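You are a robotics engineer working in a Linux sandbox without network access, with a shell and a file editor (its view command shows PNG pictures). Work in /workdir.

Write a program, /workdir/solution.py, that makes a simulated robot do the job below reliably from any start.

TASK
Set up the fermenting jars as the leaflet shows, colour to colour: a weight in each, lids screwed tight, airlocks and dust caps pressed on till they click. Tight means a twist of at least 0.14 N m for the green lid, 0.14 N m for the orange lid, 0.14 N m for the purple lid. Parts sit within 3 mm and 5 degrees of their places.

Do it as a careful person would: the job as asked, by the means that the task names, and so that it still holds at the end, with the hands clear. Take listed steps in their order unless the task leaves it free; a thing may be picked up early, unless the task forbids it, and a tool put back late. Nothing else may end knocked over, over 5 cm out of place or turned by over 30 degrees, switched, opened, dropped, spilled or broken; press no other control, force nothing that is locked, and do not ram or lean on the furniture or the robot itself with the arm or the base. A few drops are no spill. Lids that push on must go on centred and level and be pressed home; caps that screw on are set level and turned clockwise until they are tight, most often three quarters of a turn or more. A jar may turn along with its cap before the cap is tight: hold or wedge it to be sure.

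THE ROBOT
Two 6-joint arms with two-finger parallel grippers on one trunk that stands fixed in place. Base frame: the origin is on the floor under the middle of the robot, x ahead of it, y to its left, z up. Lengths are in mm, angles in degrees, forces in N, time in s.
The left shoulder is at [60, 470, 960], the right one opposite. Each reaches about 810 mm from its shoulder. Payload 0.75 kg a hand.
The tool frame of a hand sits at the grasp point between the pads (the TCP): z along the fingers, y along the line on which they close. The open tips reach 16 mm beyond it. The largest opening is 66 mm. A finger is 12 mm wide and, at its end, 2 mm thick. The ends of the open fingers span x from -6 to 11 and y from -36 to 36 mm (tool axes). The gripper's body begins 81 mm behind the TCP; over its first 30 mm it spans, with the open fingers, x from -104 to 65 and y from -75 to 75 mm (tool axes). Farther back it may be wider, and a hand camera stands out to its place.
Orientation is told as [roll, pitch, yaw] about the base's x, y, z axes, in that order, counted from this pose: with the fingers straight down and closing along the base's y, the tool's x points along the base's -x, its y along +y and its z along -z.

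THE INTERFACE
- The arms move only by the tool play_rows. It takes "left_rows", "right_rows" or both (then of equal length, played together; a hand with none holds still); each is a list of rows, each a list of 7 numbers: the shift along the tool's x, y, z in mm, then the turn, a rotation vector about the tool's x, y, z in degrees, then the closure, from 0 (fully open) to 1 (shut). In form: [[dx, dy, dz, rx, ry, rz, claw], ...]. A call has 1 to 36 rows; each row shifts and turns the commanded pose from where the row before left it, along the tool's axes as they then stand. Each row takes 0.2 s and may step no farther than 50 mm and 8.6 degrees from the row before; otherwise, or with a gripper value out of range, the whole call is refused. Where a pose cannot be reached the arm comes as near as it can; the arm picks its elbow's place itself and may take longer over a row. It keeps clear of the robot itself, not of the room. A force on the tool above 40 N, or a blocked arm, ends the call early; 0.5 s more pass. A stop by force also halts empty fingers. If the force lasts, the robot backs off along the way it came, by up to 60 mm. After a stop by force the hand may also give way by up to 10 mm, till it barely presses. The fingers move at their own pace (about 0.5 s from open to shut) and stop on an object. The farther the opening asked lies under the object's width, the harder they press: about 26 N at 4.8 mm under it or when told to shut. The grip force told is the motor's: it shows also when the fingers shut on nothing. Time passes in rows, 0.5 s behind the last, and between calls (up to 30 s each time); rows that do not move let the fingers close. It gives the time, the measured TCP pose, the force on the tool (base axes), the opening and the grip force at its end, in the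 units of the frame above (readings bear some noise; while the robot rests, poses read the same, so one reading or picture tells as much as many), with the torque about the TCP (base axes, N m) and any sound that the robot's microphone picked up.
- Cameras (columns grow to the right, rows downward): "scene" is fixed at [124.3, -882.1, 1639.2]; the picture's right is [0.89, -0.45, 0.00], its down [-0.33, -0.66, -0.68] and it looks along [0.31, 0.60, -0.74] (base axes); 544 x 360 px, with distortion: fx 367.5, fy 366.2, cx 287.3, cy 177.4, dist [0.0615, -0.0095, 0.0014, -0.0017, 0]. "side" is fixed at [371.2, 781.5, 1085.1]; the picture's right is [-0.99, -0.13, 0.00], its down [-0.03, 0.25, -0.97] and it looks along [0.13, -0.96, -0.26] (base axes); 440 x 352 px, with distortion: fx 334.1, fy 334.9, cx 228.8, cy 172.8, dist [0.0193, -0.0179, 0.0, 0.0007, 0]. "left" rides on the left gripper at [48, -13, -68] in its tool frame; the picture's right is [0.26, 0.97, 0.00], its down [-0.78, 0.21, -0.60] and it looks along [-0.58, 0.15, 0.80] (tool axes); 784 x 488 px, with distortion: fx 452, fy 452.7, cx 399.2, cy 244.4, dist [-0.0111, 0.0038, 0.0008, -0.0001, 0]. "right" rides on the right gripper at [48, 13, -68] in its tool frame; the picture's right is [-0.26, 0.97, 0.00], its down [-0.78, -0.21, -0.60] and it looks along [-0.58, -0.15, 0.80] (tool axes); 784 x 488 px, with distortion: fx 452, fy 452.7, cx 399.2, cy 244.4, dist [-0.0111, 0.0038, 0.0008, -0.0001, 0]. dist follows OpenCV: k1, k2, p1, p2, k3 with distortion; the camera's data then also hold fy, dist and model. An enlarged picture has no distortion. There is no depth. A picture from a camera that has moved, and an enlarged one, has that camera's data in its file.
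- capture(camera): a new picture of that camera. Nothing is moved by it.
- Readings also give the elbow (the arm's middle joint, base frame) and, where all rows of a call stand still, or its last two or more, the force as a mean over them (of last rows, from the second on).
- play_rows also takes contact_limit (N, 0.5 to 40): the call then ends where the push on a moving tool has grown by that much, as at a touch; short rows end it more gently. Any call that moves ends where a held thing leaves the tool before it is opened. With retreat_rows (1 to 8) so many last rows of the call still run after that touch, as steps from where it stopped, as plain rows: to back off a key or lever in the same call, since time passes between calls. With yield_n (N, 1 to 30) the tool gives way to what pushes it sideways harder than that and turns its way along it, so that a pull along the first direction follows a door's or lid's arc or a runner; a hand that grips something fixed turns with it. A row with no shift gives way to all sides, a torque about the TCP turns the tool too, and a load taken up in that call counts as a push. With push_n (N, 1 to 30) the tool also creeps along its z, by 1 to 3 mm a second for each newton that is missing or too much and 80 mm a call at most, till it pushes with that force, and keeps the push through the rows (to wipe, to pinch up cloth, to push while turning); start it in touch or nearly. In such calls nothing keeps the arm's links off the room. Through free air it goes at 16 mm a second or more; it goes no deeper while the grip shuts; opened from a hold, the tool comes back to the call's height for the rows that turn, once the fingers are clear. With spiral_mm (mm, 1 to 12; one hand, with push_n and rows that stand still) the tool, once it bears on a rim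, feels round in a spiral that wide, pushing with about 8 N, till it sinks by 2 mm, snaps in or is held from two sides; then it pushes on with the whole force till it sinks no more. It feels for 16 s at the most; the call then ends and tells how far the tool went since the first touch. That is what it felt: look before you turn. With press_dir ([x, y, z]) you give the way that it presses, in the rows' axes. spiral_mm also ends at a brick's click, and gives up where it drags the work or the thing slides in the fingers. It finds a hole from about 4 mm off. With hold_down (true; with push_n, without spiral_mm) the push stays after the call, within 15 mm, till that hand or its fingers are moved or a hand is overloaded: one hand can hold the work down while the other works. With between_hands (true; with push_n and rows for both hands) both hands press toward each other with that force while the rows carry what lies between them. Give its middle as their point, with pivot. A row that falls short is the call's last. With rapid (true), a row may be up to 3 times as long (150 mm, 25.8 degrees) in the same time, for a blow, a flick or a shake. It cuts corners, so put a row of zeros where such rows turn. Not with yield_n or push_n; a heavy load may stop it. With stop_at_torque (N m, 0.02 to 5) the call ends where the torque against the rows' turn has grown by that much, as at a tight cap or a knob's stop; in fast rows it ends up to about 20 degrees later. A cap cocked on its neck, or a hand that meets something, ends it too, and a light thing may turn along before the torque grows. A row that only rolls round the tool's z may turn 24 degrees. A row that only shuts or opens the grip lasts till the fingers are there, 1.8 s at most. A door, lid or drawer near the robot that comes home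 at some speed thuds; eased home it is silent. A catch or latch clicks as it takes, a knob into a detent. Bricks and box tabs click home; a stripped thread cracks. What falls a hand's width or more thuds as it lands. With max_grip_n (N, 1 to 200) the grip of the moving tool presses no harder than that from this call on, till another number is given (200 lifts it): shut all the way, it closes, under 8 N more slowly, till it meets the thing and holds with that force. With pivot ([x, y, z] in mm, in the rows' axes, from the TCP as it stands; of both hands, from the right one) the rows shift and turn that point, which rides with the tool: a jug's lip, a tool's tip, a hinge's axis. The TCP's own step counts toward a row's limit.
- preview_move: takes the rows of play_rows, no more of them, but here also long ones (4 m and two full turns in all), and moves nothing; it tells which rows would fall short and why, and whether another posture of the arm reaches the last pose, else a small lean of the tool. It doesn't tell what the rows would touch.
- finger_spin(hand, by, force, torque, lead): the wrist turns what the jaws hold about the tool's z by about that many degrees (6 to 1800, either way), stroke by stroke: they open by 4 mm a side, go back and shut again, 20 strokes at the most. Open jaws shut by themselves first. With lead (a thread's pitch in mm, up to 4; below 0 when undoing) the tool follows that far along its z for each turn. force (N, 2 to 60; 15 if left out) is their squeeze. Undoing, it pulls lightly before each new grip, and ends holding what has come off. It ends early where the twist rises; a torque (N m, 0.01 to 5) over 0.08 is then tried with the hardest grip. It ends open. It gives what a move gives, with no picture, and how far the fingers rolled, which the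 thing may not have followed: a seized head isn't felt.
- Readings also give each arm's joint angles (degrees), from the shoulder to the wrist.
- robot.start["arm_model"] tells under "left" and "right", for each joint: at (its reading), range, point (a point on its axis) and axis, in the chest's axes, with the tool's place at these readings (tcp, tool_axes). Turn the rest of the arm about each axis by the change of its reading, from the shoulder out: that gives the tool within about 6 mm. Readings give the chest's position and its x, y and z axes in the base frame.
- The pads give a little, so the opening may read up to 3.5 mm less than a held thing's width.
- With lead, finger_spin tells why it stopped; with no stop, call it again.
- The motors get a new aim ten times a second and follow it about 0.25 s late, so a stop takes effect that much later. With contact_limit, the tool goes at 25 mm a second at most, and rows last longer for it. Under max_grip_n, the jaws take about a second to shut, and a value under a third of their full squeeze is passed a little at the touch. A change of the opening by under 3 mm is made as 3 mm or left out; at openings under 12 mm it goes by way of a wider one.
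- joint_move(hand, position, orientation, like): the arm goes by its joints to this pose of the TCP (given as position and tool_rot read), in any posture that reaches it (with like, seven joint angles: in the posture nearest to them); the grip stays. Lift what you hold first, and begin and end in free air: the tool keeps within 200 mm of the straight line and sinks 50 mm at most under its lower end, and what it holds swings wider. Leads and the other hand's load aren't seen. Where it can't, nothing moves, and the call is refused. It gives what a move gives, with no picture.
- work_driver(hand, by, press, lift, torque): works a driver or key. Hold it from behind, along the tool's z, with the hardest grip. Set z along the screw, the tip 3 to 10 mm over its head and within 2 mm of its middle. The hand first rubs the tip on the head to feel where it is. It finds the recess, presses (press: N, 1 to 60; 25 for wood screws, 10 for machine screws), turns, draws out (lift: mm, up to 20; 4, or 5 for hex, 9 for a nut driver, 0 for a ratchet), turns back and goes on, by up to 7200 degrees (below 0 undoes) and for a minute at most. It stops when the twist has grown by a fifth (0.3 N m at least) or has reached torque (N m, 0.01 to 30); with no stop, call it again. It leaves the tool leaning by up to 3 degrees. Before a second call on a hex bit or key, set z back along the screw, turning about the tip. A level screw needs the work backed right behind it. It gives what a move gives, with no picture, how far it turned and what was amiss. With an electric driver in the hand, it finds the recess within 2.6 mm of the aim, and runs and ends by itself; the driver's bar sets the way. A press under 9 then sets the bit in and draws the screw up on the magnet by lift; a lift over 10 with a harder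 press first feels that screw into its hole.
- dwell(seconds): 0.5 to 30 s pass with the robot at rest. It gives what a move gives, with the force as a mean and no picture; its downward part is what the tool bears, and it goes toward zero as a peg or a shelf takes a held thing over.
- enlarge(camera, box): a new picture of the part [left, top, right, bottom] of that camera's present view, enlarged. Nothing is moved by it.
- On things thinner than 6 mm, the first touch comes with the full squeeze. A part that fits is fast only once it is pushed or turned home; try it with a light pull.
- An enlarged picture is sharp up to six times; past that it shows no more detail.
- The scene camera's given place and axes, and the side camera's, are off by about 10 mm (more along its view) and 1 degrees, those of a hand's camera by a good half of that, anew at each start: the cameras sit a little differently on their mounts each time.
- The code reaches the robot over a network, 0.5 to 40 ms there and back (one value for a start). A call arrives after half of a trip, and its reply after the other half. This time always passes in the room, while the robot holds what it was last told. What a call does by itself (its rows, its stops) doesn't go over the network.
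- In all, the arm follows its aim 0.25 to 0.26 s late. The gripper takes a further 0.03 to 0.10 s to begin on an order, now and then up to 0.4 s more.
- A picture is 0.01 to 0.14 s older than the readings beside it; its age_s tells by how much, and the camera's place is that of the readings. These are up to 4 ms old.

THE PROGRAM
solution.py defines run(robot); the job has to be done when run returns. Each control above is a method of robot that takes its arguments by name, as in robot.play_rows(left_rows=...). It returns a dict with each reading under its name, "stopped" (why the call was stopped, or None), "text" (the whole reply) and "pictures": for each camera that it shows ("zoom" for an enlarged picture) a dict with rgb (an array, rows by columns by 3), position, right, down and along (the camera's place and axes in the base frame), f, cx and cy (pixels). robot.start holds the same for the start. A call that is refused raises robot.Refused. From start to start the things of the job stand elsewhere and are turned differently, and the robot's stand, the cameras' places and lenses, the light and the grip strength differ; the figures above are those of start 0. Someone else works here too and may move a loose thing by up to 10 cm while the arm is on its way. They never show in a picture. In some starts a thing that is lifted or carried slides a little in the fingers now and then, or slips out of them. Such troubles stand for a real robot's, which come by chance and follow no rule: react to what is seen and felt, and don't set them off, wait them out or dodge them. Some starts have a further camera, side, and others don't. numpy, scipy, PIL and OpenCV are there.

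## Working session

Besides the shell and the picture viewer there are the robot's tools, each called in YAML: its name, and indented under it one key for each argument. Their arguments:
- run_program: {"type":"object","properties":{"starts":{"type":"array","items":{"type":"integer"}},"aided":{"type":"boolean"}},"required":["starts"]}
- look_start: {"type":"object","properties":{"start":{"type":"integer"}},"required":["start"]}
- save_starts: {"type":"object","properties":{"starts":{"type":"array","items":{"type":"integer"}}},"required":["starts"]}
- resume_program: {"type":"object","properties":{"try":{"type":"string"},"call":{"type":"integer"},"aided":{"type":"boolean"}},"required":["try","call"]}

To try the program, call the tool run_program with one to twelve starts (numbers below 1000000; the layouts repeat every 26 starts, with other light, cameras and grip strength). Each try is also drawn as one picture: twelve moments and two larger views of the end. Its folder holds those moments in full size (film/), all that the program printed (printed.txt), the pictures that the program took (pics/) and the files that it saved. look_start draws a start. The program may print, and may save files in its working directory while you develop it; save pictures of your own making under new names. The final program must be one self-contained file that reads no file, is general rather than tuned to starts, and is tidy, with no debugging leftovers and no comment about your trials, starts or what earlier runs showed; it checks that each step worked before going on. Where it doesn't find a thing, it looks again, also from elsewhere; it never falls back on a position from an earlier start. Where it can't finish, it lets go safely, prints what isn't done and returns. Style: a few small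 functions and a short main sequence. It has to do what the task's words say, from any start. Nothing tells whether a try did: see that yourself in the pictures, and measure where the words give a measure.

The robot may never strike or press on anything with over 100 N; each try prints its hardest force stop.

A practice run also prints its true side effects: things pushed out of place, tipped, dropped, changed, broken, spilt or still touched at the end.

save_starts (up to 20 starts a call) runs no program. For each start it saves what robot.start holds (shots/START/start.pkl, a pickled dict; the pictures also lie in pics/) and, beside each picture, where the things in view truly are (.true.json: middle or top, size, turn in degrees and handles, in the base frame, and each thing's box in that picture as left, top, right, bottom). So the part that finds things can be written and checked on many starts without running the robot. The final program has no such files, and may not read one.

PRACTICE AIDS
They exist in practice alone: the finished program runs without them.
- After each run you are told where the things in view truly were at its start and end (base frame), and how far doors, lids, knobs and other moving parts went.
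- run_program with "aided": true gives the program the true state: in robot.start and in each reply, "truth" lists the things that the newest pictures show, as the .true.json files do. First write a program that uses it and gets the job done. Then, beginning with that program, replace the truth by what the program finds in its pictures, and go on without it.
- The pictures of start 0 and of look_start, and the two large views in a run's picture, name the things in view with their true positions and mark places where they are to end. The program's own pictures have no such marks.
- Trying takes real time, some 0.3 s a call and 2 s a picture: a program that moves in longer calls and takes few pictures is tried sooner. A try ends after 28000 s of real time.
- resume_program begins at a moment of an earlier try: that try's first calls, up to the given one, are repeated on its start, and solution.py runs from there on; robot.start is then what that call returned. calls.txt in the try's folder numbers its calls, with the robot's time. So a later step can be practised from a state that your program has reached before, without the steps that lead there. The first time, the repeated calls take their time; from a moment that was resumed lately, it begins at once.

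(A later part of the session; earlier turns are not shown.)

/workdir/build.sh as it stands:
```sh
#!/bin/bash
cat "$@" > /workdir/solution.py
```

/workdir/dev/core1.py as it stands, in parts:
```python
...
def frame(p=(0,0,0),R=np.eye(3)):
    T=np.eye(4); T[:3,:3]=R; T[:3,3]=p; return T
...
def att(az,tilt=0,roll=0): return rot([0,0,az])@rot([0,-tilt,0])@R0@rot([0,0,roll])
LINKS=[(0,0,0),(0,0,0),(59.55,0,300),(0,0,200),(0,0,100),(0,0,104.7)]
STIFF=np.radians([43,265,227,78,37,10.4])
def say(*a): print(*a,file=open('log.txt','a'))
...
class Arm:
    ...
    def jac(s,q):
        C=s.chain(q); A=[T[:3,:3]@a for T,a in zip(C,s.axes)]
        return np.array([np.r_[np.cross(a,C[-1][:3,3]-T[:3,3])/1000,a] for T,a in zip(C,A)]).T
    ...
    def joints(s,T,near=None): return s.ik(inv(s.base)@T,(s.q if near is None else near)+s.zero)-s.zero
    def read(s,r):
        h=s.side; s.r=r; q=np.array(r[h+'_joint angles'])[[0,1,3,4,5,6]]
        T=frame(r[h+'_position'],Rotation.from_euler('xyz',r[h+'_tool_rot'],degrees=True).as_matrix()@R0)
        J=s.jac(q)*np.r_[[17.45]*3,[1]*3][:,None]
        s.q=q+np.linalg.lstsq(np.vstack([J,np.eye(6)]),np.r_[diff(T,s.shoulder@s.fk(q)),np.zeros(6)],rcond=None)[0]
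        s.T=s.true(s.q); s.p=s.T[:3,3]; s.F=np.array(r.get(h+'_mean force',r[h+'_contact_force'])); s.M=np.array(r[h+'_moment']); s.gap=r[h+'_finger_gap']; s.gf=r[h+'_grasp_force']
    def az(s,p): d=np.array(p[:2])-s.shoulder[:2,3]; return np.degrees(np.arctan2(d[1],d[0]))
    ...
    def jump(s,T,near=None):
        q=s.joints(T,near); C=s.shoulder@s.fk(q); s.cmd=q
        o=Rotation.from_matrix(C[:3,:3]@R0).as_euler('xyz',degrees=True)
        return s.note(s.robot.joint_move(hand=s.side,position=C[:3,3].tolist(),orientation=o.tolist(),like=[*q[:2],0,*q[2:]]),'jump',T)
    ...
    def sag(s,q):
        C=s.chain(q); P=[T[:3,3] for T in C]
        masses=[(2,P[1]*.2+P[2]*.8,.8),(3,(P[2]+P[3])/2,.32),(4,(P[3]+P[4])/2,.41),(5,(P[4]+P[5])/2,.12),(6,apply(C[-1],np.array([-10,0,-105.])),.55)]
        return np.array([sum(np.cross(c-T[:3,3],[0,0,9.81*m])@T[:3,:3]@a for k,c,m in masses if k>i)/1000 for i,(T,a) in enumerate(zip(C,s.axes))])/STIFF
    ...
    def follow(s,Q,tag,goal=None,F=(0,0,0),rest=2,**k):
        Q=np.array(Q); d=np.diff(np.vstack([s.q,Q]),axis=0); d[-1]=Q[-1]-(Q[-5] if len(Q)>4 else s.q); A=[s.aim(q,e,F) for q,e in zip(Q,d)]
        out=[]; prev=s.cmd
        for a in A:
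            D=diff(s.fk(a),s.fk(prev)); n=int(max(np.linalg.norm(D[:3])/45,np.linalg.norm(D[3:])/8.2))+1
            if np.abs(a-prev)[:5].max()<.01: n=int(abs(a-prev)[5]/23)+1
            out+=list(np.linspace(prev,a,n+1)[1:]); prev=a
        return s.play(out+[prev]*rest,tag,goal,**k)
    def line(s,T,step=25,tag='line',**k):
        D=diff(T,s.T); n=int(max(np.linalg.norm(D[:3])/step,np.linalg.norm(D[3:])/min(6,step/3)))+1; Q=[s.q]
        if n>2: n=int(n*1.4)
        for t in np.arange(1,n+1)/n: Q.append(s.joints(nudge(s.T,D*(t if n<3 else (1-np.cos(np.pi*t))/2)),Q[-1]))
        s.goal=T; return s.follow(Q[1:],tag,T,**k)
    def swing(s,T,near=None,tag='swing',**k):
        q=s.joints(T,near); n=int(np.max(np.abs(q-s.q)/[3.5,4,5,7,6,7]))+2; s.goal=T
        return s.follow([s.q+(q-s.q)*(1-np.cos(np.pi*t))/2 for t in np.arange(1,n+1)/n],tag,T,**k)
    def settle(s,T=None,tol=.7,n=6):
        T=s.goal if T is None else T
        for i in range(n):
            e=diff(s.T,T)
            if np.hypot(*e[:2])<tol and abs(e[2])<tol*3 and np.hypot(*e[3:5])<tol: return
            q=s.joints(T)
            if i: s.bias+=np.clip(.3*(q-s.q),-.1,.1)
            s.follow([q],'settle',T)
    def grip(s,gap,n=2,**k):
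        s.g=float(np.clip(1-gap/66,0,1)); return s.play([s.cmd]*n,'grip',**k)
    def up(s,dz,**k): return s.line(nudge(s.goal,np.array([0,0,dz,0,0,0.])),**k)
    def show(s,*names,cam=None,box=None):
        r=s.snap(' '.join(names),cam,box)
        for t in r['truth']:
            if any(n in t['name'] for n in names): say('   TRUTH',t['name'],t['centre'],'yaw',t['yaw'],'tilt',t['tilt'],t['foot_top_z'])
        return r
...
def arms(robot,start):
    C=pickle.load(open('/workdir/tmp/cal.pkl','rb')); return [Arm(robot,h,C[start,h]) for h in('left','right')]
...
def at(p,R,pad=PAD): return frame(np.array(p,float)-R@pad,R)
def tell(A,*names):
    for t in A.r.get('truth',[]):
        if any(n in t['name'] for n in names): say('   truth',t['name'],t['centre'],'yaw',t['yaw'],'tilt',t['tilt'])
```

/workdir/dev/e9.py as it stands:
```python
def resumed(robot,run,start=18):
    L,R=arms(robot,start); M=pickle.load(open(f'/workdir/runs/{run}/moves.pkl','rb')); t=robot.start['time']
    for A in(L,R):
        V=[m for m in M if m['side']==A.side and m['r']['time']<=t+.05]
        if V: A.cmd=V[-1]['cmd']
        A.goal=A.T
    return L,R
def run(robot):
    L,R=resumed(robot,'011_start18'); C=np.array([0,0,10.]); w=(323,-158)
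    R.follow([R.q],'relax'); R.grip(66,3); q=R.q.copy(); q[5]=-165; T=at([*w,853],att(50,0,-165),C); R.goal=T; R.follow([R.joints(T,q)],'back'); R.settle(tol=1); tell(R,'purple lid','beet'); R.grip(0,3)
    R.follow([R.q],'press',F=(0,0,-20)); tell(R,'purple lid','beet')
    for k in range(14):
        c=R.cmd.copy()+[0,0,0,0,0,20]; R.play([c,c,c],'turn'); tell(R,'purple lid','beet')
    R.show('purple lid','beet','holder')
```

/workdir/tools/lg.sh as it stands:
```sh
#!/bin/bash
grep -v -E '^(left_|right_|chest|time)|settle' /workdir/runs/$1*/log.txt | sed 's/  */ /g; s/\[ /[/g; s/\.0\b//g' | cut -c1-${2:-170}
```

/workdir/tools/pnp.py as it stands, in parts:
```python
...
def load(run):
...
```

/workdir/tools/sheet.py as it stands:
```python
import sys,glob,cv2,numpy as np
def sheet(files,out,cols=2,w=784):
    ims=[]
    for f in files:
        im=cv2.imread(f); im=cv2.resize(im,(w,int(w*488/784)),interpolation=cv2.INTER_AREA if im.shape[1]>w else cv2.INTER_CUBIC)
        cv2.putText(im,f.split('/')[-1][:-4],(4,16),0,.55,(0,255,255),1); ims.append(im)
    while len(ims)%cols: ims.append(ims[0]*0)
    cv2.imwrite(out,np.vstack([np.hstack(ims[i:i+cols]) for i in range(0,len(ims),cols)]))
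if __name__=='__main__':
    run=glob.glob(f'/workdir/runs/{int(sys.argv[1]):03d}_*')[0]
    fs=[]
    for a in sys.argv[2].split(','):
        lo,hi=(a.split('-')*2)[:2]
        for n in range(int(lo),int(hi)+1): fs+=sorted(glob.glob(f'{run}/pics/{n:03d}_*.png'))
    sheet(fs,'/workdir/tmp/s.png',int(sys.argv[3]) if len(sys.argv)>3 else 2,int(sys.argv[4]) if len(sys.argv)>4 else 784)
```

resume_program:
  try: "011_start18"
  call: 192
  aided: true

```text
start 18: the program crashed; ended at 272 s after 3 calls; force stops 0; side effects: none; picture: runs/012_start18/film.png
truly, at the start (base frame, mm): jar holder middle [622.0, -60.0, 755.0], turned -110.0 degrees; cabbage jar middle [555.0, 330.0, 795.0], turned -74.0 degrees; pickle weight middle [465.0, 37.0, 753.0], turned -67.0 degrees; carrot jar middle [687.0, 194.0, 795.0], turned -91.0 degrees; pickle weight middle [446.0, -56.0, 753.0], turned -109.0 degrees; beetroot jar middle [533.0, 172.0, 795.0], turned -84.0 degrees; pickle weight middle [419.0, -138.0, 753.0], turned -84.0 degrees; green lid middle [547.0, -361.0, 754.0], turned -110.0 degrees; green airlock middle [700.0, -353.0, 782.0], turned -102.0 degrees; green dust cap middle [348.0, 194.0, 749.0], turned -86.0 degrees; orange lid middle [589.0, -270.0, 754.0], turned -90.0 degrees; orange airlock middle [686.0, -416.0, 782.0], turned -102.0 degrees; orange dust cap middle [461.0, 124.0, 749.0], turned -89.0 degrees; purple lid middle [369.0, -214.0, 754.0], turned -100.0 degrees; purple airlock middle [714.0, -289.0, 782.0], turned -102.0 degrees; purple dust cap middle [459.0, 265.0, 749.0], turned -100.0 degrees
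truly, at the end (base frame, mm): jar holder middle [324.0, -63.0, 755.0], turned -90.0 degrees; cabbage jar middle [324.0, 33.0, 801.0], turned -117.0 degrees; pickle weight middle [465.0, 37.0, 753.0], turned -67.0 degrees; carrot jar middle [324.0, -63.0, 801.0], turned -131.0 degrees; pickle weight middle [323.0, -157.0, 841.0], turned -111.0 degrees; beetroot jar middle [322.0, -159.0, 801.0], turned -123.0 degrees; pickle weight middle [419.0, -138.0, 753.0], turned -84.0 degrees; green lid middle [547.0, -361.0, 754.0], turned -110.0 degrees; green airlock middle [700.0, -353.0, 782.0], turned -102.0 degrees; green dust cap middle [348.0, 194.0, 749.0], turned -86.0 degrees; orange lid middle [589.0, -270.0, 754.0], turned -90.0 degrees; orange airlock middle [686.0, -416.0, 782.0], turned -102.0 degrees; orange dust cap middle [461.0, 124.0, 749.0], turned -89.0 degrees; purple lid middle [322.0, -159.0, 859.0], turned 107.0 degrees; purple airlock middle [714.0, -289.0, 782.0], turned -102.0 degrees; purple dust cap middle [459.0, 265.0, 749.0], turned -100.0 degrees
Traceback (most recent call last):
  File "solution.py", line 132, in run
    R.follow([R.q],'relax'); R.grip(66,3); q=R.q.copy(); q[5]=-165; T=at([*w,853],att(50,0,-165),C); R.goal=T; R.follow([R.joints(T,q)],'back'); R.settle(tol=1); tell(R,'purple lid','beet'); R.grip(0,3)
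                                                                                                               ~~~~~~~~^^^^^^^^^^^^^^^^^^^^^^^^
  File "solution.py", line 86, in follow
    return s.play(out+[prev]*rest,tag,goal,**k)
           ~~~~~~^^^^^^^^^^^^^^^^^^^^^^^^^^^^^^
  File "solution.py", line 70, in play
    r=s.robot.play_rows(**{s.side+'_rows':rows[i:i+36]},**k)
Refused: row 1 steps farther than a row can; nothing moved
```

```bash
cd /workdir && tools/lg.sh 012 | tr '\n' ' ' | sed 's/ \([0-9]* r \)/\n\1/g; s/truth//g; s/beetroot jar/J/g; s/purple lid/L/g'
```

```text
271 r relax p[323. -159.2 863.8] dq[0 -10 -5 0 0 0] F[1 0 -2] M[-2 1 -6] g57.5/33 
272 r grip p[323. -159.2 863.9] dq[0 -9 -5 0 0 0] F[1 1 -2] M[-1 1 0] g66/0  
```

```bash
cd /workdir && python3 - <<'E'
s=open('dev/core1.py').read()
s=s.replace("np.linalg.norm(D[3:])/8.2))+1","np.linalg.norm(D[3:])/8.2,np.abs(a-prev).max()/8))+1")
open('dev/core1.py','w').write(s)
e=open('dev/e9.py').read(); i=e.index('def run'); open('dev/core1.py','a').write(e[:i]); open('dev/e9.py','w').write(e[i:])
E
./build.sh dev/core1.py dev/e9.py
```

```text
(no output)
```

resume_program:
  try: "011_start18"
  call: 192
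  aided: true

```text
start 18: the program ran to its end; ended at 300 s after 21 calls; force stops 0; side effects: fj lid beetroot is still touched; picture: runs/013_start18/film.png
truly, at the start (base frame, mm): jar holder middle [622.0, -60.0, 755.0], turned -110.0 degrees; cabbage jar middle [555.0, 330.0, 795.0], turned -74.0 degrees; pickle weight middle [465.0, 37.0, 753.0], turned -67.0 degrees; carrot jar middle [687.0, 194.0, 795.0], turned -91.0 degrees; pickle weight middle [446.0, -56.0, 753.0], turned -109.0 degrees; beetroot jar middle [533.0, 172.0, 795.0], turned -84.0 degrees; pickle weight middle [419.0, -138.0, 753.0], turned -84.0 degrees; green lid middle [547.0, -361.0, 754.0], turned -110.0 degrees; green airlock middle [700.0, -353.0, 782.0], turned -102.0 degrees; green dust cap middle [348.0, 194.0, 749.0], turned -86.0 degrees; orange lid middle [589.0, -270.0, 754.0], turned -90.0 degrees; orange airlock middle [686.0, -416.0, 782.0], turned -102.0 degrees; orange dust cap middle [461.0, 124.0, 749.0], turned -89.0 degrees; purple lid middle [369.0, -214.0, 754.0], turned -100.0 degrees; purple airlock middle [714.0, -289.0, 782.0], turned -102.0 degrees; purple dust cap middle [459.0, 265.0, 749.0], turned -100.0 degrees
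truly, at the end (base frame, mm): jar holder middle [324.0, -63.0, 755.0], turned -90.0 degrees; cabbage jar middle [324.0, 33.0, 801.0], turned -117.0 degrees; pickle weight middle [465.0, 37.0, 753.0], turned -67.0 degrees; carrot jar middle [324.0, -63.0, 801.0], turned -131.0 degrees; pickle weight middle [323.0, -159.0, 841.0], turned -174.0 degrees; beetroot jar middle [322.0, -159.0, 801.0], turned 174.0 degrees; pickle weight middle [419.0, -138.0, 753.0], turned -84.0 degrees; green lid middle [547.0, -361.0, 754.0], turned -110.0 degrees; green airlock middle [700.0, -353.0, 782.0], turned -102.0 degrees; green dust cap middle [348.0, 194.0, 749.0], turned -86.0 degrees; orange lid middle [589.0, -270.0, 754.0], turned -90.0 degrees; orange airlock middle [686.0, -416.0, 782.0], turned -102.0 degrees; orange dust cap middle [461.0, 124.0, 749.0], turned -89.0 degrees; purple lid middle [322.0, -159.0, 857.0], turned -171.0 degrees; purple airlock middle [714.0, -289.0, 782.0], turned -102.0 degrees; purple dust cap middle [459.0, 265.0, 749.0], turned -100.0 degrees
```

```bash
cd /workdir && tools/lg.sh 013 | tr '\n' ' ' | sed 's/ \([0-9]* r \)/\n\1/g; s/truth//g; s/beetroot jar/J/g; s/purple lid/L/g'
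```

```text
271 r relax p[323.1 -159.1 863.9] dq[0 -9 -5 0 0 0] F[1 1 -2] M[1 -2 -2] g57.5/33 
272 r grip p[323.1 -159.1 864. ] dq[0 -9 -6 0 1 0] F[1 1 -1] M[-3 -2 3] g66/0 
282 r back p[323.1 -158. 864.5] dq[0 -10 1 2 -6 0] F[1 1 -1] M[1 -7 -2] g66/0    J [322, -159, 801] yaw -123 tilt 0   L [322, -159, 859] yaw 107 tilt 0
283 r grip p[323.6 -158.2 864.6] dq[1 -10 1 2 -5 0] F[3 2 0] M[-5 17 2] g57.5/33 
284 r press p[323.6 -158.4 864.4] dq[0 8 7 -1 1 0] F[1 1 12] M[38 -2 5] g57.5/33    J [322, -159, 801] yaw -123 tilt 0   L [322, -159, 859] yaw 107 tilt 0
285 r turn p[323.6 -158.6 863.9] dq[0 7 7 0 1 5] F[0 0 12] M[48 4 5] g57.5/32    J [322, -159, 801] yaw -123 tilt 0   L [322, -158, 859] yaw 87 tilt 0
286 r turn p[323.6 -158.9 863.7] dq[0 7 7 0 1 4] F[0 0 12] M[53 -5 14] g57.5/33    J [322, -159, 801] yaw -123 tilt 0   L [322, -158, 859] yaw 67 tilt 0
288 r turn p[323.6 -159. 863.5] dq[0 7 7 0 1 4] F[2 1 12] M[39 5 12] g57.5/32    J [322, -159, 801] yaw -123 tilt 0   L [322, -158, 859] yaw 47 tilt 1
289 r turn p[323.6 -159.2 863.5] dq[1 7 7 0 0 7] F[1 0 11] M[43 -15 9] g57.5/34    J [322, -158, 801] yaw -124 tilt 1   L [322, -158, 859] yaw 28 tilt 1
290 r turn p[323.6 -159.7 863.2] dq[1 6 7 1 0 6] F[0 -1 12] M[40 -30 8] g57.5/33    J [322, -159, 801] yaw -124 tilt 0   L [323, -158, 858] yaw 8 tilt 1
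291 r turn p[323. -159.9 862.8] dq[0 6 7 1 -1 6] F[0 1 13] M[19 -28 9] g57.5/33    J [322, -159, 801] yaw -124 tilt 0   L [323, -158, 858] yaw -12 tilt 0
292 r turn p[322.4 -160.4 862.6] dq[0 6 6 1 -2 8] F[-1 -1 11] M[13 -30 11] g57.5/33    J [322, -159, 801] yaw -124 tilt 0   L [323, -159, 858] yaw -32 tilt 0
293 r turn p[321.9 -160.3 862.3] dq[0 6 6 0 -3 10] F[-1 0 11] M[11 -29 13] g57.5/33    J [322, -159, 801] yaw -124 tilt 0   L [322, -159, 858] yaw -52 tilt 0
294 r turn p[321.7 -159.8 862.1] dq[0 5 7 -1 -3 6] F[0 1 12] M[3 16 14] g57.5/33    J [322, -159, 801] yaw -124 tilt 0   L [322, -159, 857] yaw -72 tilt 0
295 r turn p[321. -159.1 861.8] dq[-2 5 7 -1 -2 6] F[0 1 11] M[38 31 27] g57.5/33    J [322, -159, 801] yaw -124 tilt 0   L [322, -159, 857] yaw -92 tilt 0
297 r turn p[321. -158.5 861.7] dq[-2 5 7 -1 -1 8] F[1 2 9] M[46 24 31] g57.5/33    J [322, -159, 801] yaw -127 tilt 0   L [322, -158, 857] yaw -112 tilt 1
298 r turn p[321.4 -158.3 861.8] dq[-2 5 7 -1 1 14] F[0 1 9] M[54 -12 35] g57.5/33    J [322, -159, 801] yaw -146 tilt 0   L [322, -159, 857] yaw -131 tilt 0
299 r turn p[321.7 -158.3 861.7] dq[-2 5 7 0 1 7] F[1 2 9] M[48 -7 21] g57.5/32    J [322, -159, 801] yaw -167 tilt 0   L [322, -159, 857] yaw -152 tilt 0
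300 r turn p[322.3 -158.4 861.6] dq[-2 4 7 0 2 11] F[2 3 9] M[31 -21 26] g57.5/32    J [322, -159, 801] yaw 174 tilt 0   L [322, -159, 857] yaw -171 tilt 0  TRUTH jar holder [324, -63, 755] yaw -90 tilt 0 [740, 770]  TRUTH J [322, -159, 801] yaw 174 tilt 0 [746, 856]  TRUTH L [322, -159, 857] yaw -171 tilt 0 [843, 871] 
```

```bash
cd /workdir
cat > dev/e10.py <<'E'
def run(robot):
    L,R=resumed(robot,'013_start18'); C=np.array([0,0,10.]); w=(322,-159)
    R.follow([R.q],'relax'); R.grip(66,3); R.up(50,step=10); q=R.q.copy(); q[5]=0; R.swing(frame([400,-250,930],att(30,20)),q)
    p=(714,-289); A=att(R.az(p),35); R.grip(50); R.line(at([*p,870],A)); R.settle(); R.show('purple air'); R.line(at([*p,828],A),10); R.settle(); R.show('purple air'); R.line(at([*p,797],A),8); R.settle(n=2); R.show('purple air')
    R.grip(0,3); R.show('purple air'); R.up(40,step=8); R.show('purple air'); R.line(at([550,-280,950],A)); A=att(R.az(w),35); R.line(at([*w,871+51+25],A)); R.settle(); R.show('purple air','purple lid')
    R.line(at([*w,871+51+6],A),8); R.settle(tol=.5); R.show('purple air','purple lid'); L.line(frame([260,130,900],att(-70,50))); L.show('purple air',box=[300,100,500,260])
    R.line(at([*w,871+51-8],A),4); tell(R,'purple air')
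    for f in(8,14,20,26,32): R.follow([R.q],'press',F=(0,0,-f)); tell(R,'purple air')
    R.show('purple air'); R.follow([R.q],'relax'); R.grip(50,3); R.goal=R.T; R.up(50); R.show('purple air'); R.line(frame([380,-400,950],att(15,20)))
    p=(459,265); A=att(L.az(p),40); L.line(at([330,200,930],A)); L.line(at([*p,790],A)); L.settle(); L.show('purple dust'); L.line(at([*p,751],A),8); L.settle(n=2); L.grip(0,3); L.show('purple dust'); L.up(200); L.show('purple dust')
    A=att(L.az(w),40); L.line(at([*w,960],A)); L.settle(); L.show('purple dust','purple air'); L.line(at([*w,946],A),8); L.settle(tol=.5); L.show('purple dust','purple air'); L.line(at([*w,928],A),4); tell(L,'purple dust')
    for f in(5,10,15,20,26): L.follow([L.q],'press',F=(0,0,-f)); tell(L,'purple dust')
    L.follow([L.q],'relax'); L.grip(60,3); L.goal=L.T; L.up(40); L.show('purple')
E
./build.sh dev/core1.py dev/e10.py; tail -1 runs/013_start18/calls.txt
```

```text
213 299.9 s capture
```

resume_program:
  try: "013_start18"
  call: 213
  aided: true

```text
start 18: the program ran to its end; ended at 438 s after 97 calls; force stops 0; side effects: none; picture: runs/014_start18/film.png
truly, at the start (base frame, mm): jar holder middle [622.0, -60.0, 755.0], turned -110.0 degrees; cabbage jar middle [555.0, 330.0, 795.0], turned -74.0 degrees; pickle weight middle [465.0, 37.0, 753.0], turned -67.0 degrees; carrot jar middle [687.0, 194.0, 795.0], turned -91.0 degrees; pickle weight middle [446.0, -56.0, 753.0], turned -109.0 degrees; beetroot jar middle [533.0, 172.0, 795.0], turned -84.0 degrees; pickle weight middle [419.0, -138.0, 753.0], turned -84.0 degrees; green lid middle [547.0, -361.0, 754.0], turned -110.0 degrees; green airlock middle [700.0, -353.0, 782.0], turned -102.0 degrees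; green dust cap middle [348.0, 194.0, 749.0], turned -86.0 degrees; orange lid middle [589.0, -270.0, 754.0], turned -90.0 degrees; orange airlock middle [686.0, -416.0, 782.0], turned -102.0 degrees; orange dust cap middle [461.0, 124.0, 749.0], turned -89.0 degrees; purple lid middle [369.0, -214.0, 754.0], turned -100.0 degrees; purple airlock middle [714.0, -289.0, 782.0], turned -102.0 degrees; purple dust cap middle [459.0, 265.0, 749.0], turned -100.0 degrees
truly, at the end (base frame, mm): jar holder middle [324.0, -63.0, 755.0], turned -90.0 degrees; cabbage jar middle [324.0, 33.0, 801.0], turned -118.0 degrees; pickle weight middle [465.0, 37.0, 753.0], turned -67.0 degrees; carrot jar middle [323.0, -64.0, 801.0], turned -131.0 degrees; pickle weight middle [323.0, -160.0, 841.0], turned -171.0 degrees; beetroot jar middle [323.0, -159.0, 801.0], turned 170.0 degrees; pickle weight middle [419.0, -138.0, 753.0], turned -84.0 degrees; green lid middle [547.0, -361.0, 754.0], turned -110.0 degrees; green airlock middle [699.0, -354.0, 782.0], turned -102.0 degrees; green dust cap middle [348.0, 194.0, 749.0], turned -86.0 degrees; orange lid middle [589.0, -270.0, 754.0], turned -90.0 degrees; orange airlock middle [686.0, -417.0, 782.0], turned -102.0 degrees; orange dust cap middle [461.0, 124.0, 749.0], turned -89.0 degrees; purple lid middle [323.0, -159.0, 857.0], turned -175.0 degrees; purple airlock middle [323.0, -159.0, 893.0], turned -66.0 degrees; purple dust cap middle [323.0, -159.0, 925.0], turned -143.0 degrees
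```

```bash
cd /workdir && tools/lg.sh 014 | tr '\n' ' ' | sed 's/ \([0-9]* [rl] \)/\n\1/g; s/truth//gi; s/purple airlock/A/g; s/purple lid/L/g; s/purple dust cap/C/g; s/dq\[[^]]*\]//g; s/yaw [-0-9]*//g'; ls runs/014_start18/pics | grep png | tr '\n' ' '
```

```text
301 r relax p[322. -158.1 861.7]  F[-1 0 0] M[11 -11 -8] g57.5/33 
302 r grip p[321.6 -158.7 861.9]  F[-1 0 -2] M[4 -7 -3] g66/0 
305 r line p[323. -158.3 913.8] e[0.9 -0. 2.3 -0.3 -0. 0.3]  F[1 0 -4] M[11 -5 5] g66/0 
310 r swing p[402.8 -248.9 932.2] e[2.8 1.1 2.2 0.2 -0.4 0.3]  F[5 5 -1] M[-11 8 -4] g66/0 
312 r grip p[402.1 -249.8 931.9]  F[3 2 -2] M[10 -5 -9] g49.9/0 
316 r line p[713.2 -288.2 886.1] e[2.8 1.8 6.5 -0.1 -0.5 0.4]  F[-13 -3 0] M[5 -10 -1] g49.9/0    A [714, -289, 782]  tilt 0 [746, 818]
325 r line p[713. -288.5 844.1] e[2.6 1.5 6.5 0.2 -0.7 0.1]  F[0 0 3] M[-6 15 -3] g49.9/0    A [714, -289, 782]  tilt 0 [746, 818]
335 r line p[711.7 -289.7 809.3] e[1.2 0.3 2.7 0.1 -0.3 -0.1]  F[0 0 2] M[-5 9 -2] g49.9/0    A [714, -289, 782]  tilt 0 [746, 818]
338 r grip p[711. -290.3 807.7]  F[-2 -1 2] M[12 -12 0] g29.2/33    A [713, -289, 782]  tilt 0 [746, 818]
341 r line p[710.6 -291.5 840.1] e[0.2 -1.5 -6.5 -0.4 0.4 -0.2]  F[2 0 -5] M[4 -12 5] g29.2/33    A [712, -291, 815]  tilt 1 [778, 851]
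344 r line p[546.5 -283.3 956.2] e[0.1 -2.3 -3.4 -0.3 0.1 -0.1]  F[8 2 -2] M[4 -7 7] g29.2/33 
348 r line p[320.5 -164.5 954.9] e[0.9 -2.7 -1.7 -0.3 0.1 -0.3]  F[5 4 -1] M[-1 3 4] g29.2/33    L [322, -159, 857]  tilt 0 [843, 871]   A [321, -160, 930]  tilt 0 [894, 966]
354 r line p[320.2 -163.2 935.5] e[0.5 -1.3 -2.1 0. -0.1 -0. ]  F[1 0 3] M[-14 3 2] g29.2/33    L [322, -159, 857]  tilt 0 [843, 871]   A [321, -160, 911]  tilt 0 [875, 947]
364 l line p[263.8 126.9 905.8] e[3.8 -3.1 5.8 -0.7 -0.6 0. ]  F[-3 5 2] M[9 1 9] g65.8/0    A [320, -159, 911]  tilt 0 [875, 947]
365 r line p[319.7 -161.3 923.6] e[0.1 0.6 -0. 0.3 -0.2 0.3]  F[0 1 3] M[-9 1 0] g29.2/33    A [321, -159, 898]  tilt 0
367 r press p[318.2 -162.7 921.4]  F[2 3 5] M[4 -11 1] g29.2/33    A [319, -161, 895]  tilt 1
368 r press p[317.4 -164.7 920.7]  F[4 5 10] M[22 -36 -4] g29/32    A [319, -162, 895]  tilt 2
369 r press p[316. -167.5 920. ]  F[4 4 16] M[29 -31 -11] g29/32 ['heard: snap']   A [317, -164, 894]  tilt 4
370 r press p[313.9 -170.1 919.7]  F[5 7 22] M[45 -50 -14] g28.8/31    A [316, -166, 894]  tilt 5
371 r press p[310.9 -172.7 919.7]  F[5 7 29] M[43 -47 -11] g28.8/32    A [313, -169, 895]  tilt 7   A [313, -169, 895]  tilt 7 [857, 933]
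372 r relax p[310.6 -172.6 920.2]  F[1 1 2] M[-23 23 7] g28.8/31 
374 r grip p[311. -172.1 920.6]  F[1 2 1] M[-8 6 3] g49.7/0 
376 r line p[310.9 -172.6 970.8] e[-0.1 -0.5 0.2 0. -0.2 0.1]  F[0 0 -4] M[3 -9 3] g49.7/0    A [323, -158, 893]  tilt 0 [857, 929]
379 r line p[381. -399.2 948.9] e[1. 0.8 -1.1 -0.2 0.1 0.7]  F[-5 0 -1] M[-2 -3 -2] g49.7/0 
383 l line p[328.6 199.4 946.2] e[2.6 -2.7 7. -0.9 -0.7 0.4]  F[1 0 -3] M[-3 2 -4] g65.8/0 
389 l line p[460.4 263.6 807.7] e[5.4 -3.5 8.4 -0.8 -1.2 0.2]  F[-5 2 4] M[10 12 0] g65.8/0    C [459, 265, 749]  tilt 0 [740, 758]
398 l line p[456.5 266.1 763.1] e[1.5 -1. 2.8 0. -0.3 -0.2]  F[-4 1 4] M[8 6 -2] g65.8/0 
402 l grip p[455.5 266.9 761.7]  F[0 0 2] M[-4 2 4] g37.3/33    C [459, 265, 749]  tilt 0 [740, 758]
405 l line p[456.4 267.4 961. ] e[1.4 0.3 0.7 0.1 -0.3 0. ]  F[0 0 -4] M[3 -8 -4] g37.3/33    C [460, 266, 948]  tilt 0 [939, 957]
411 l line p[327.6 -154.2 971.3] e[7.4 0.7 2.1 0.1 -0.9 0.9]  F[-6 14 -2] M[-8 -3 5] g37.3/33    A [323, -158, 893]  tilt 0 [857, 929]   C [324, -160, 958]  tilt 1 [949, 968]
420 l line p[322.6 -155.3 956.6] e[2.3 -0.5 1.4 -0.2 -0.7 0.1]  F[5 -11 1] M[17 -2 -2] g37.3/33    A [323, -158, 893]  tilt 0 [857, 929]   C [323, -158, 944]  tilt 1 [935, 953]
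429 l line p[322.4 -157.9 949.4] e[2.1 -3. 12.1 -1.5 -1. 0. ]  F[2 -4 7] M[19 -1 -2] g37.3/33    C [324, -161, 937]  tilt 4
430 l press p[322.3 -157. 949. ]  F[0 0 3] M[-2 -2 -3] g37.3/33    C [323, -160, 937]  tilt 5
431 l press p[320.8 -152.2 941.2]  F[2 -5 7] M[-12 -7 0] g37.3/33    C [322, -155, 929]  tilt 11
432 l press p[318.2 -147.9 937.7]  F[2 -7 12] M[-26 -4 -5] g37.3/33 ['heard: snap']   C [320, -152, 925]  tilt 2
433 l press p[316.3 -144. 938.1]  F[2 -6 18] M[-38 -7 0] g37.3/33    C [318, -148, 926]  tilt 4
434 l press p[313.6 -137.4 938.1]  F[2 -4 24] M[-42 -15 0] g37.3/32    C [315, -141, 926]  tilt 6
436 l relax p[312.7 -137.5 938.3]  F[-1 3 -1] M[10 -1 1] g37.3/33 
437 l grip p[313.4 -138.5 939.3]  F[1 -2 -1] M[-15 1 -4] g60.3/0 
438 l line p[313.7 -139.4 978. ] e[0.3 -0.9 -1.3 0.1 -0. -0.1]  F[0 -1 -4] M[-7 -3 10] g60.3/0    L [323, -159, 857]  tilt 0 [843, 871]   A [323, -159, 893]  tilt 0 [857, 929]   C [323, -159, 925]  tilt 0 [916, 934] 253_right.png 267_right.png 275_right.png 280_right.png 282_right.png 284_right.png 292_right.png 297_right.png 299_zoom.png 307_right.png 311_right.png 322_left.png 327_left.png 329_left.png 338_left.png 346_left.png 357_left.png 
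```

```bash
cd /workdir && python3 - <<'E'
import pickle,numpy as np,sys
sys.path.insert(0,'/workdir'); import solution as S
class Rb: start=pickle.load(open('/workdir/shots/18/start.pkl','rb'))
L,R=S.arms(Rb,18); np.set_printoptions(precision=2)
for run in('013','014'):
  for m in pickle.load(open(f'runs/{run}_start18/moves.pkl','rb')):
    if m['tag'] in('press','relax'):
        A=L if m['side']=='left' else R; J=A.jac(m['q']); e=m['cmd']-m['q']-.77*A.sag(m['q'])
        print(m['side'][0],m['F'].round(0),'e',e,'tauF',-J[:3].T@m['F'],'tauFM',-J.T@np.r_[m['F'],m['M']], m['q'].round(0))
E
python3 tools/sheet.py 14 253,267,275,282,292,297,299,311,327,338,346,357 4 440
```

```text
r [ 1.  1. -2.] e [ 0.01  0.02 -0.01  0.   -0.01  0.  ] tauF [ 0.19 -0.52  0.02  0.08  0.23 -0.  ] tauFM [ 0.21 -0.5   0.04  0.08  0.25 -0.02] [ 49.  19. 104.   2.  57. 167.]
r [ 1.  1. 12.] e [ 0.02  1.75  1.27 -0.08  0.09 -0.03] tauF [ 0.03  5.05  3.55 -0.05  0.28  0.  ] tauFM [-0.02  5.35  3.85 -0.22  0.58  0.06] [  49.   18.  104.    2.   57. -164.]
r [-1. -0.  0.] e [-0.01  0.02  0.   -0.03 -0.02 -0.05] tauF [-0.21 -0.06 -0.28 -0.08 -0.17 -0.  ] tauFM [-0.13  0.1  -0.13 -0.12 -0.01 -0.08] [ 49.  19. 104.   2.  57. 115.]
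r [2. 3. 5.] e [ 0.39  0.58  1.09 -1.51  0.65  2.11] tauF [-0.24  1.96  2.98 -0.06  1.16 -0.  ] tauFM [-0.25  2.06  3.08 -0.01  1.27  0.04] [ 49.  -3. 130.   4.  18.  -1.]
r [ 4.  5. 10.] e [ 0.32  1.29  1.73 -0.14  1.47  0.82] tauF [-0.12  4.24  5.72 -0.07  2.17 -0.  ] tauFM [-0.08  4.64  6.12  0.01  2.58  0.05] [ 49.  -4. 130.   4.  19.  -1.]
r [ 4.  4. 16.] e [ 0.4   1.87  2.34 -0.62  2.01  0.95] tauF [ 0.1   6.59  7.71 -0.07  2.76 -0.  ] tauFM [ 0.21  7.01  8.13 -0.1   3.19 -0.06] [ 49.  -4. 130.   4.  20.  -2.]
r [ 5.  7. 22.] e [ 0.31  2.42  2.93 -0.53  2.69  0.84] tauF [-0.29  8.85 10.68 -0.19  3.82 -0.  ] tauFM [-0.15  9.52 11.35 -0.21  4.5  -0.06] [ 49.  -4. 130.   5.  21.  -3.]
r [ 5.  7. 29.] e [ 0.23  2.96  3.58 -0.63  3.15  0.6 ] tauF [-0.37 11.71 13.15 -0.28  4.46  0.  ] tauFM [-0.26 12.34 13.78 -0.29  5.11 -0.04] [ 49.  -4. 130.   5.  23.  -3.]
r [1. 1. 2.] e [ 0.25  0.02  0.55 -0.46 -0.52  0.85] tauF [ 0.02  0.99  1.35 -0.02  0.5  -0.  ] tauFM [-0.05  0.66  1.02  0.01  0.17  0.04] [ 49.  -4. 129.   5.  23.  -4.]
l [ 0. -0.  3.] e [ 0.08  0.79  1.96  0.83  0.05 -0.11] tauF [0.06 2.35 1.55 0.02 0.51 0.  ] tauFM [0.03 2.37 1.58 0.03 0.54 0.03] [67. 43. 54. -1. 41. -3.]
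l [ 2. -5.  7.] e [ 0.09  1.43  1.9   0.85  0.23 -0.13] tauF [-0.17  4.64  3.92 -0.02  1.7   0.  ] tauFM [-0.17  4.77  4.06  0.    1.84  0.01] [67. 43. 55. -1. 42. -3.]
l [ 2. -7. 12.] e [ 0.02  2.36  2.74  0.68  0.81 -0.13] tauF [-0.26  8.07  6.36 -0.02  2.55  0.  ] tauFM [-0.31  8.33  6.62 -0.07  2.81 -0.  ] [68. 43. 55. -1. 44. -3.]
l [ 2. -6. 18.] e [ 0.11  3.28  3.45  0.43  1.67 -0.  ] tauF [-0.41 11.9   8.63 -0.04  3.12 -0.  ] tauFM [-0.41 12.27  9.01 -0.12  3.5  -0.05] [68. 43. 55. -1. 45. -3.]
l [ 2. -4. 24.] e [ 0.1   4.27  4.    0.61  1.78 -0.1 ] tauF [-0.03 15.65 10.59  0.05  3.39  0.  ] tauFM [-0.03 16.1  11.03  0.03  3.84 -0.02] [68. 42. 55. -1. 48. -3.]
l [-1.  3. -1.] e [-0.02  0.05  1.41  0.8  -0.77 -0.3 ] tauF [ 0.04 -0.81 -1.19  0.   -0.72 -0.  ] tauFM [ 0.05 -0.9  -1.28  0.05 -0.81  0.02] [68. 42. 55. -1. 48. -3.]
```

View /workdir/tmp/s.png

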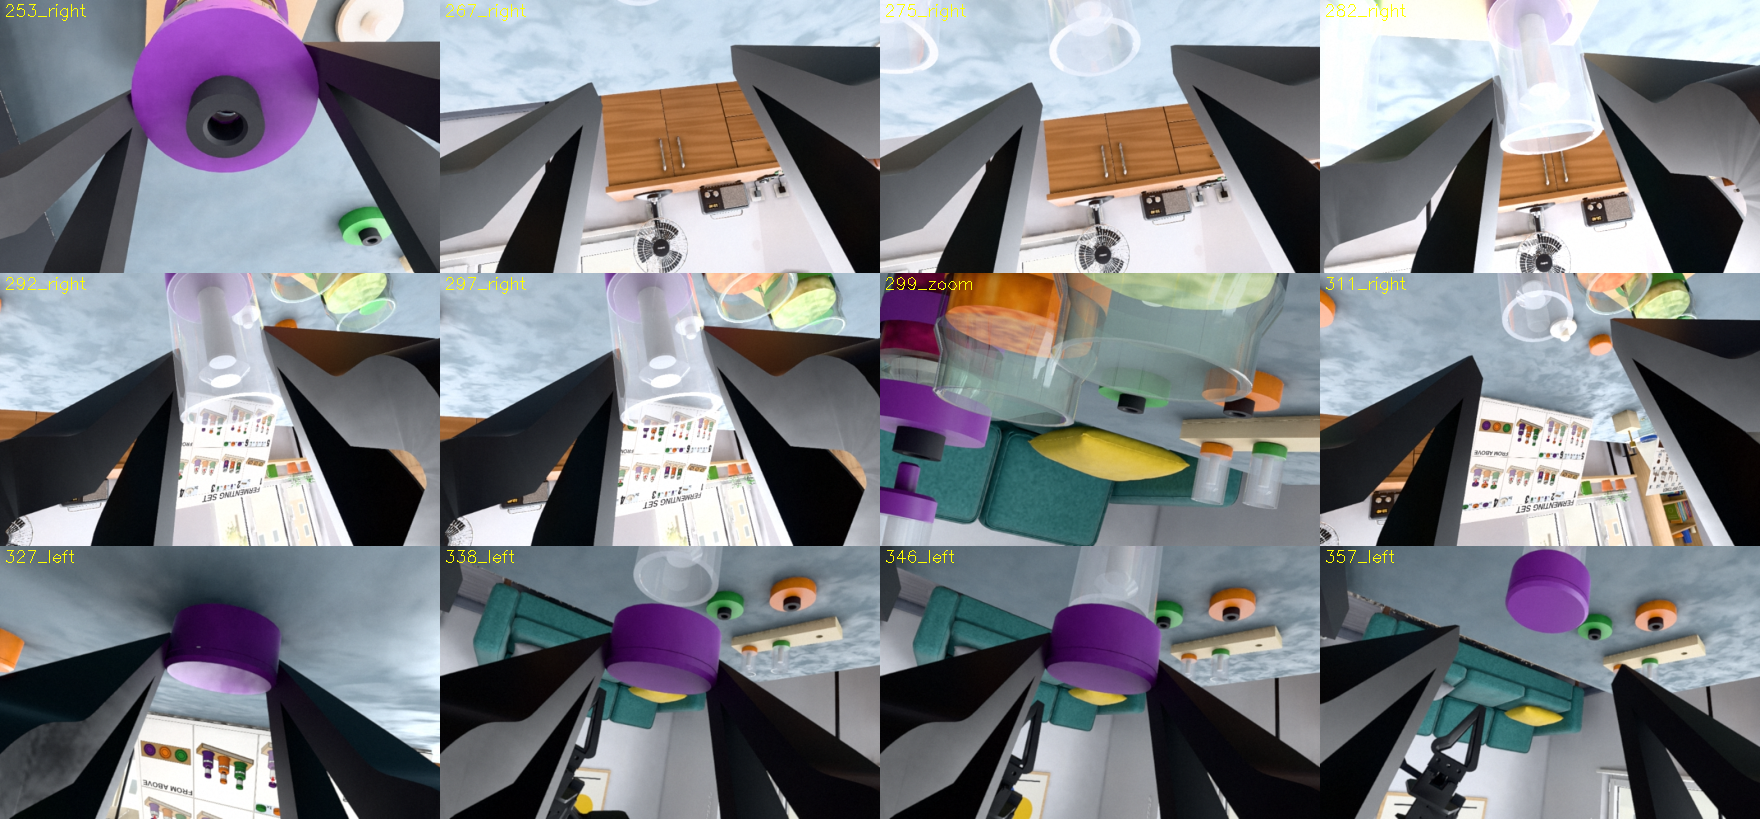

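```bash
cd /workdir
sed -i 's/STIFF=np.radians(\[43,265,227,78,37,10.4\])/STIFF=np.radians([43,250,227,78,80,10.4])/' dev/core1.py
cat > dev/e11.py <<'E'
def run(robot):
    L,R=resumed(robot,'014_start18'); say([k for k in robot.start])
    L.line(frame([300,300,1020],att(-35,20)))
    R.grip(66); R.line(frame([240,-300,900],att(20,30))); R.line(frame([245,-63,830],att(0,45))); R.line(frame([245,-63,770],att(0,45)),10); R.show('holder'); R.show('holder',cam='side')
    for x in(260,270,280,290,300,320,340):
        R.line(frame([x,-63,770],att(0,45)),8); tell(R,'holder')
    R.show('holder',cam='side')
    for x in(350,360,370):
        R.line(frame([x,-63,770],att(0,45)),8,F=(6,0,0)); tell(R,'holder')
E
./build.sh dev/core1.py dev/e11.py; tail -1 runs/014_start18/calls.txt
```

```text
310 438.4 s capture
```

resume_program:
  try: "014_start18"
  call: 310
  aided: true

```text
start 18: the program ran to its end; ended at 487 s after 18 calls; force stops 0; side effects: fj jar carrot is still touched; fj lock beetroot is still touched; picture: runs/015_start18/film.png
truly, at the start (base frame, mm): jar holder middle [622.0, -60.0, 755.0], turned -110.0 degrees; cabbage jar middle [555.0, 330.0, 795.0], turned -74.0 degrees; pickle weight middle [465.0, 37.0, 753.0], turned -67.0 degrees; carrot jar middle [687.0, 194.0, 795.0], turned -91.0 degrees; pickle weight middle [446.0, -56.0, 753.0], turned -109.0 degrees; beetroot jar middle [533.0, 172.0, 795.0], turned -84.0 degrees; pickle weight middle [419.0, -138.0, 753.0], turned -84.0 degrees; green lid middle [547.0, -361.0, 754.0], turned -110.0 degrees; green airlock middle [700.0, -353.0, 782.0], turned -102.0 degrees; green dust cap middle [348.0, 194.0, 749.0], turned -86.0 degrees; orange lid middle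 [589.0, -270.0, 754.0], turned -90.0 degrees; orange airlock middle [686.0, -416.0, 782.0], turned -102.0 degrees; orange dust cap middle [461.0, 124.0, 749.0], turned -89.0 degrees; purple lid middle [369.0, -214.0, 754.0], turned -100.0 degrees; purple airlock middle [714.0, -289.0, 782.0], turned -102.0 degrees; purple dust cap middle [459.0, 265.0, 749.0], turned -100.0 degrees
truly, at the end (base frame, mm): jar holder middle [324.0, -63.0, 755.0], turned -90.0 degrees; cabbage jar middle [324.0, 33.0, 801.0], turned -118.0 degrees; pickle weight middle [465.0, 37.0, 753.0], turned -67.0 degrees; carrot jar middle [321.0, -63.0, 802.0], turned -137.0 degrees; pickle weight middle [321.0, -166.0, 842.0], turned -174.0 degrees; beetroot jar middle [322.0, -160.0, 803.0], turned 168.0 degrees; pickle weight middle [419.0, -138.0, 753.0], turned -84.0 degrees; green lid middle [547.0, -361.0, 754.0], turned -110.0 degrees; green airlock middle [699.0, -354.0, 782.0], turned -102.0 degrees; green dust cap middle [348.0, 194.0, 749.0], turned -86.0 degrees; orange lid middle [589.0, -270.0, 754.0], turned -90.0 degrees; orange airlock middle [686.0, -417.0, 782.0], turned -102.0 degrees; orange dust cap middle [461.0, 124.0, 749.0], turned -89.0 degrees; purple lid middle [322.0, -164.0, 858.0], turned -177.0 degrees; purple airlock middle [321.0, -166.0, 895.0], turned -68.0 degrees; purple dust cap middle [321.0, -168.0, 926.0], turned -145.0 degrees
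```

```bash
cd /workdir && cat runs/015_start18/log.txt | sed 's/  */ /g' | tr '\n' ' ' | sed 's/ \([0-9]* [rl] \)/\n\1/g; s/truth jar//gi'; ls runs/015_start18/pics | grep png | tr '\n' ' '; python3 -c "
import pickle
for m in pickle.load(open('runs/014_start18/moves.pkl','rb')):
    if 'heard' in m['r']['text']: print({k:v for k,v in m['r'].items() if not k.startswith(('left','right','truth','text'))})"
```

```text
['stopped', 'text', 'time', 'left_position', 'left_tool_rot', 'left_contact_force', 'left_moment', 'left_finger_gap', 'left_grasp_force', 'left_joint angles', 'left_elbow', 'right_position', 'right_tool_rot', 'right_contact_force', 'right_moment', 'right_finger_gap', 'right_grasp_force', 'right_joint angles', 'right_elbow', 'chest position', 'chest axes', 'taken', 'truth', 'pictures', 'arm_model']
444 l line p[ 301.3 298.2 1027.8] e[ 1.3 -1.8 7.8 -0.5 -1. 0.1] dq[-5 -4 6 5 -2 -8] F[ 3 -4 2] M[-5 -8 7] g60.3/0 
446 r grip p[ 383.4 -399.8 950.2] dq[ 1 -6 2 -4 -7 6] F[0 0 0] M[ 2 6 -4] g65.8/0 
450 r line p[ 241.2 -301.1 902.3] e[ 1.2 -1.1 2.3 -0.2 -0.1 0.1] dq[ 7 -3 1 -10 -4 17] F[3 2 0] M[3 5 5] g65.8/0 
454 r line p[246.3 -63.7 832.9] e[ 1.3 -0.7 2.9 0.1 0.1 0.1] dq[ 4 0 -11 -1 4 7] F[ 0 -6 2] M[ 7 0 12] g65.8/0 
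455 r line p[246.5 -62.4 825. ] e[ 1.5 0.6 55. 0.5 0.1 0.2] dq[ 3 76 -17 -47 -29 80] F[-1 0 3] M[-11 1 -4] g65.8/0 ["right hand out of reach, approached as far as the arm can: row 3 (row 3: the arm would meet the robot's body; short by 4.0 mm and 0.0 degrees)"]   holder [324.0, -63.0, 755.0] yaw -90.0 tilt 0 [740.0, 770.0]   holder [324.0, -63.0, 755.0] yaw -90.0 tilt 0 [740.0, 770.0]
459 r line p[260.9 -65.2 822.9] e[ 0.9 -2.2 52.9 -0.2 0.1 0.3] dq[ 0 75 -20 -49 -29 83] F[-2 -5 3] M[-5 3 -9] g65.8/0    holder [324.0, -63.0, 755.0] yaw -90.0 tilt 0
462 r line p[270.7 -65.3 823.5] e[ 0.7 -2.3 53.5 0.1 0.3 0.3] dq[ 1 77 -23 -50 -24 83] F[-1 -4 3] M[-3 2 -3] g65.8/0    holder [324.0, -63.0, 755.0] yaw -90.0 tilt 0
465 r line p[281. -65.5 822.8] e[ 1. -2.5 52.8 -0. 0.2 0.4] dq[ 1 75 -23 -49 -24 82] F[-2 -5 3] M[-17 1 -4] g65.8/0    holder [324.0, -63.0, 755.0] yaw -90.0 tilt 0
468 r line p[290.3 -64.8 822.3] e[ 0.3 -1.8 52.3 -0. 0.1 0.3] dq[ -1 73 -21 -51 -26 82] F[-2 -5 3] M[-14 2 -5] g65.8/0    holder [324.0, -63.0, 755.0] yaw -90.0 tilt 0
471 r line p[300.5 -64.5 822.5] e[ 0.5 -1.5 52.5 -0.1 0.2 0.7] dq[ 0 73 -22 -52 -22 86] F[-2 -5 3] M[-10 1 -4] g65.8/0    holder [324.0, -63.0, 755.0] yaw -90.0 tilt 0
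474 r line p[320.6 -64.2 823.1] e[ 0.6 -1.2 53.1 -0.1 0. 0.4] dq[ 0 72 -20 -54 -24 86] F[-2 -6 3] M[-9 -1 -3] g65.8/0    holder [324.0, -63.0, 755.0] yaw -90.0 tilt 0
477 r line p[341.2 -64.5 823.4] e[ 1.2 -1.5 53.4 -0.2 0.1 0.4] dq[ 0 70 -19 -58 -24 90] F[-2 -5 3] M[-11 -3 6] g65.8/0    holder [324.0, -63.0, 755.0] yaw -90.0 tilt 0   holder [324.0, -63.0, 755.0] yaw -90.0 tilt 0 [740.0, 770.0]
480 r line p[372.9 -75.6 827.1] e[ 22.9 -12.6 57.1 0.3 -0.4 -2. ] dq[ -3 70 -17 -57 -19 89] F[-3 -2 4] M[-22 7 -7] g65.5/0    holder [324.0, -63.0, 755.0] yaw -90.0 tilt 0
483 r line p[390.3 -74. 845. ] e[ 30.3 -11. 75. 1.6 -1.7 -2.7] dq[ 5 85 -8 -58 -26 95] F[-4 -8 20] M[ 14 163 42] g65.8/0    holder [324.0, -63.0, 755.0] yaw -90.0 tilt 0
487 r line p[399.3 -79.2 829.4] e[ 29.3 -16.2 59.4 0.3 -1. -3.1] dq[ 7 66 -10 -57 -24 89] F[ 0 -1 4] M[-11 11 5] g65.8/0    holder [324.0, -63.0, 755.0] yaw -90.0 tilt 0 359_left.png 365_right.png 366_side.png 375_side.png {'stopped': None, 'time': 368.8, 'chest position': [-0.0, 0.1, 960.0], 'chest axes': [[1.0, 0.0, 0.0001], [0.0, 1.0, -0.0002], [-0.0001, 0.0002, 1.0]], 'heard': 'snap'}
{'stopped': None, 'time': 432.1, 'chest position': [-0.0, -0.1, 960.0], 'chest axes': [[1.0, 0.0, 0.0001], [0.0, 1.0, 0.0], [-0.0001, 0.0, 1.0]], 'heard': 'snap'}
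```

```bash
cd /workdir
cat > dev/e12.py <<'E'
def run(robot):
    L,R=resumed(robot,'014_start18')
    L.line(frame([300,400,1020],att(-15,20))); R.jump(frame([330,-300,980],att(30,20)))
    R.show('x',cam='scene')
    import re
    for az,t,roll in((0,45,0),(20,45,0),(40,45,0),(0,30,0),(0,0,0),(60,40,0)):
        out=[]
        for x in(220,245,270,295,320):
            Ts=[frame([x,-63,z],att(az,t,roll)) for z in range(950,745,-10)]; c=R.cmd.copy(); Q=[]
            for T in Ts: Q.append(R.joints(T,Q[-1] if Q else None))
            rows=R.rows(Q); R.cmd=c; txt=robot.preview_move(right_rows=rows)['text']; m=re.search(r'row (\d+)',txt)
            out.append((x,960-10*int(m.group(1)),txt.split(': ')[-1][:28]) if m else (x,'ok'))
        say(az,t,roll,out)
E
./build.sh dev/core1.py dev/e12.py
```

```text
(no output)
```

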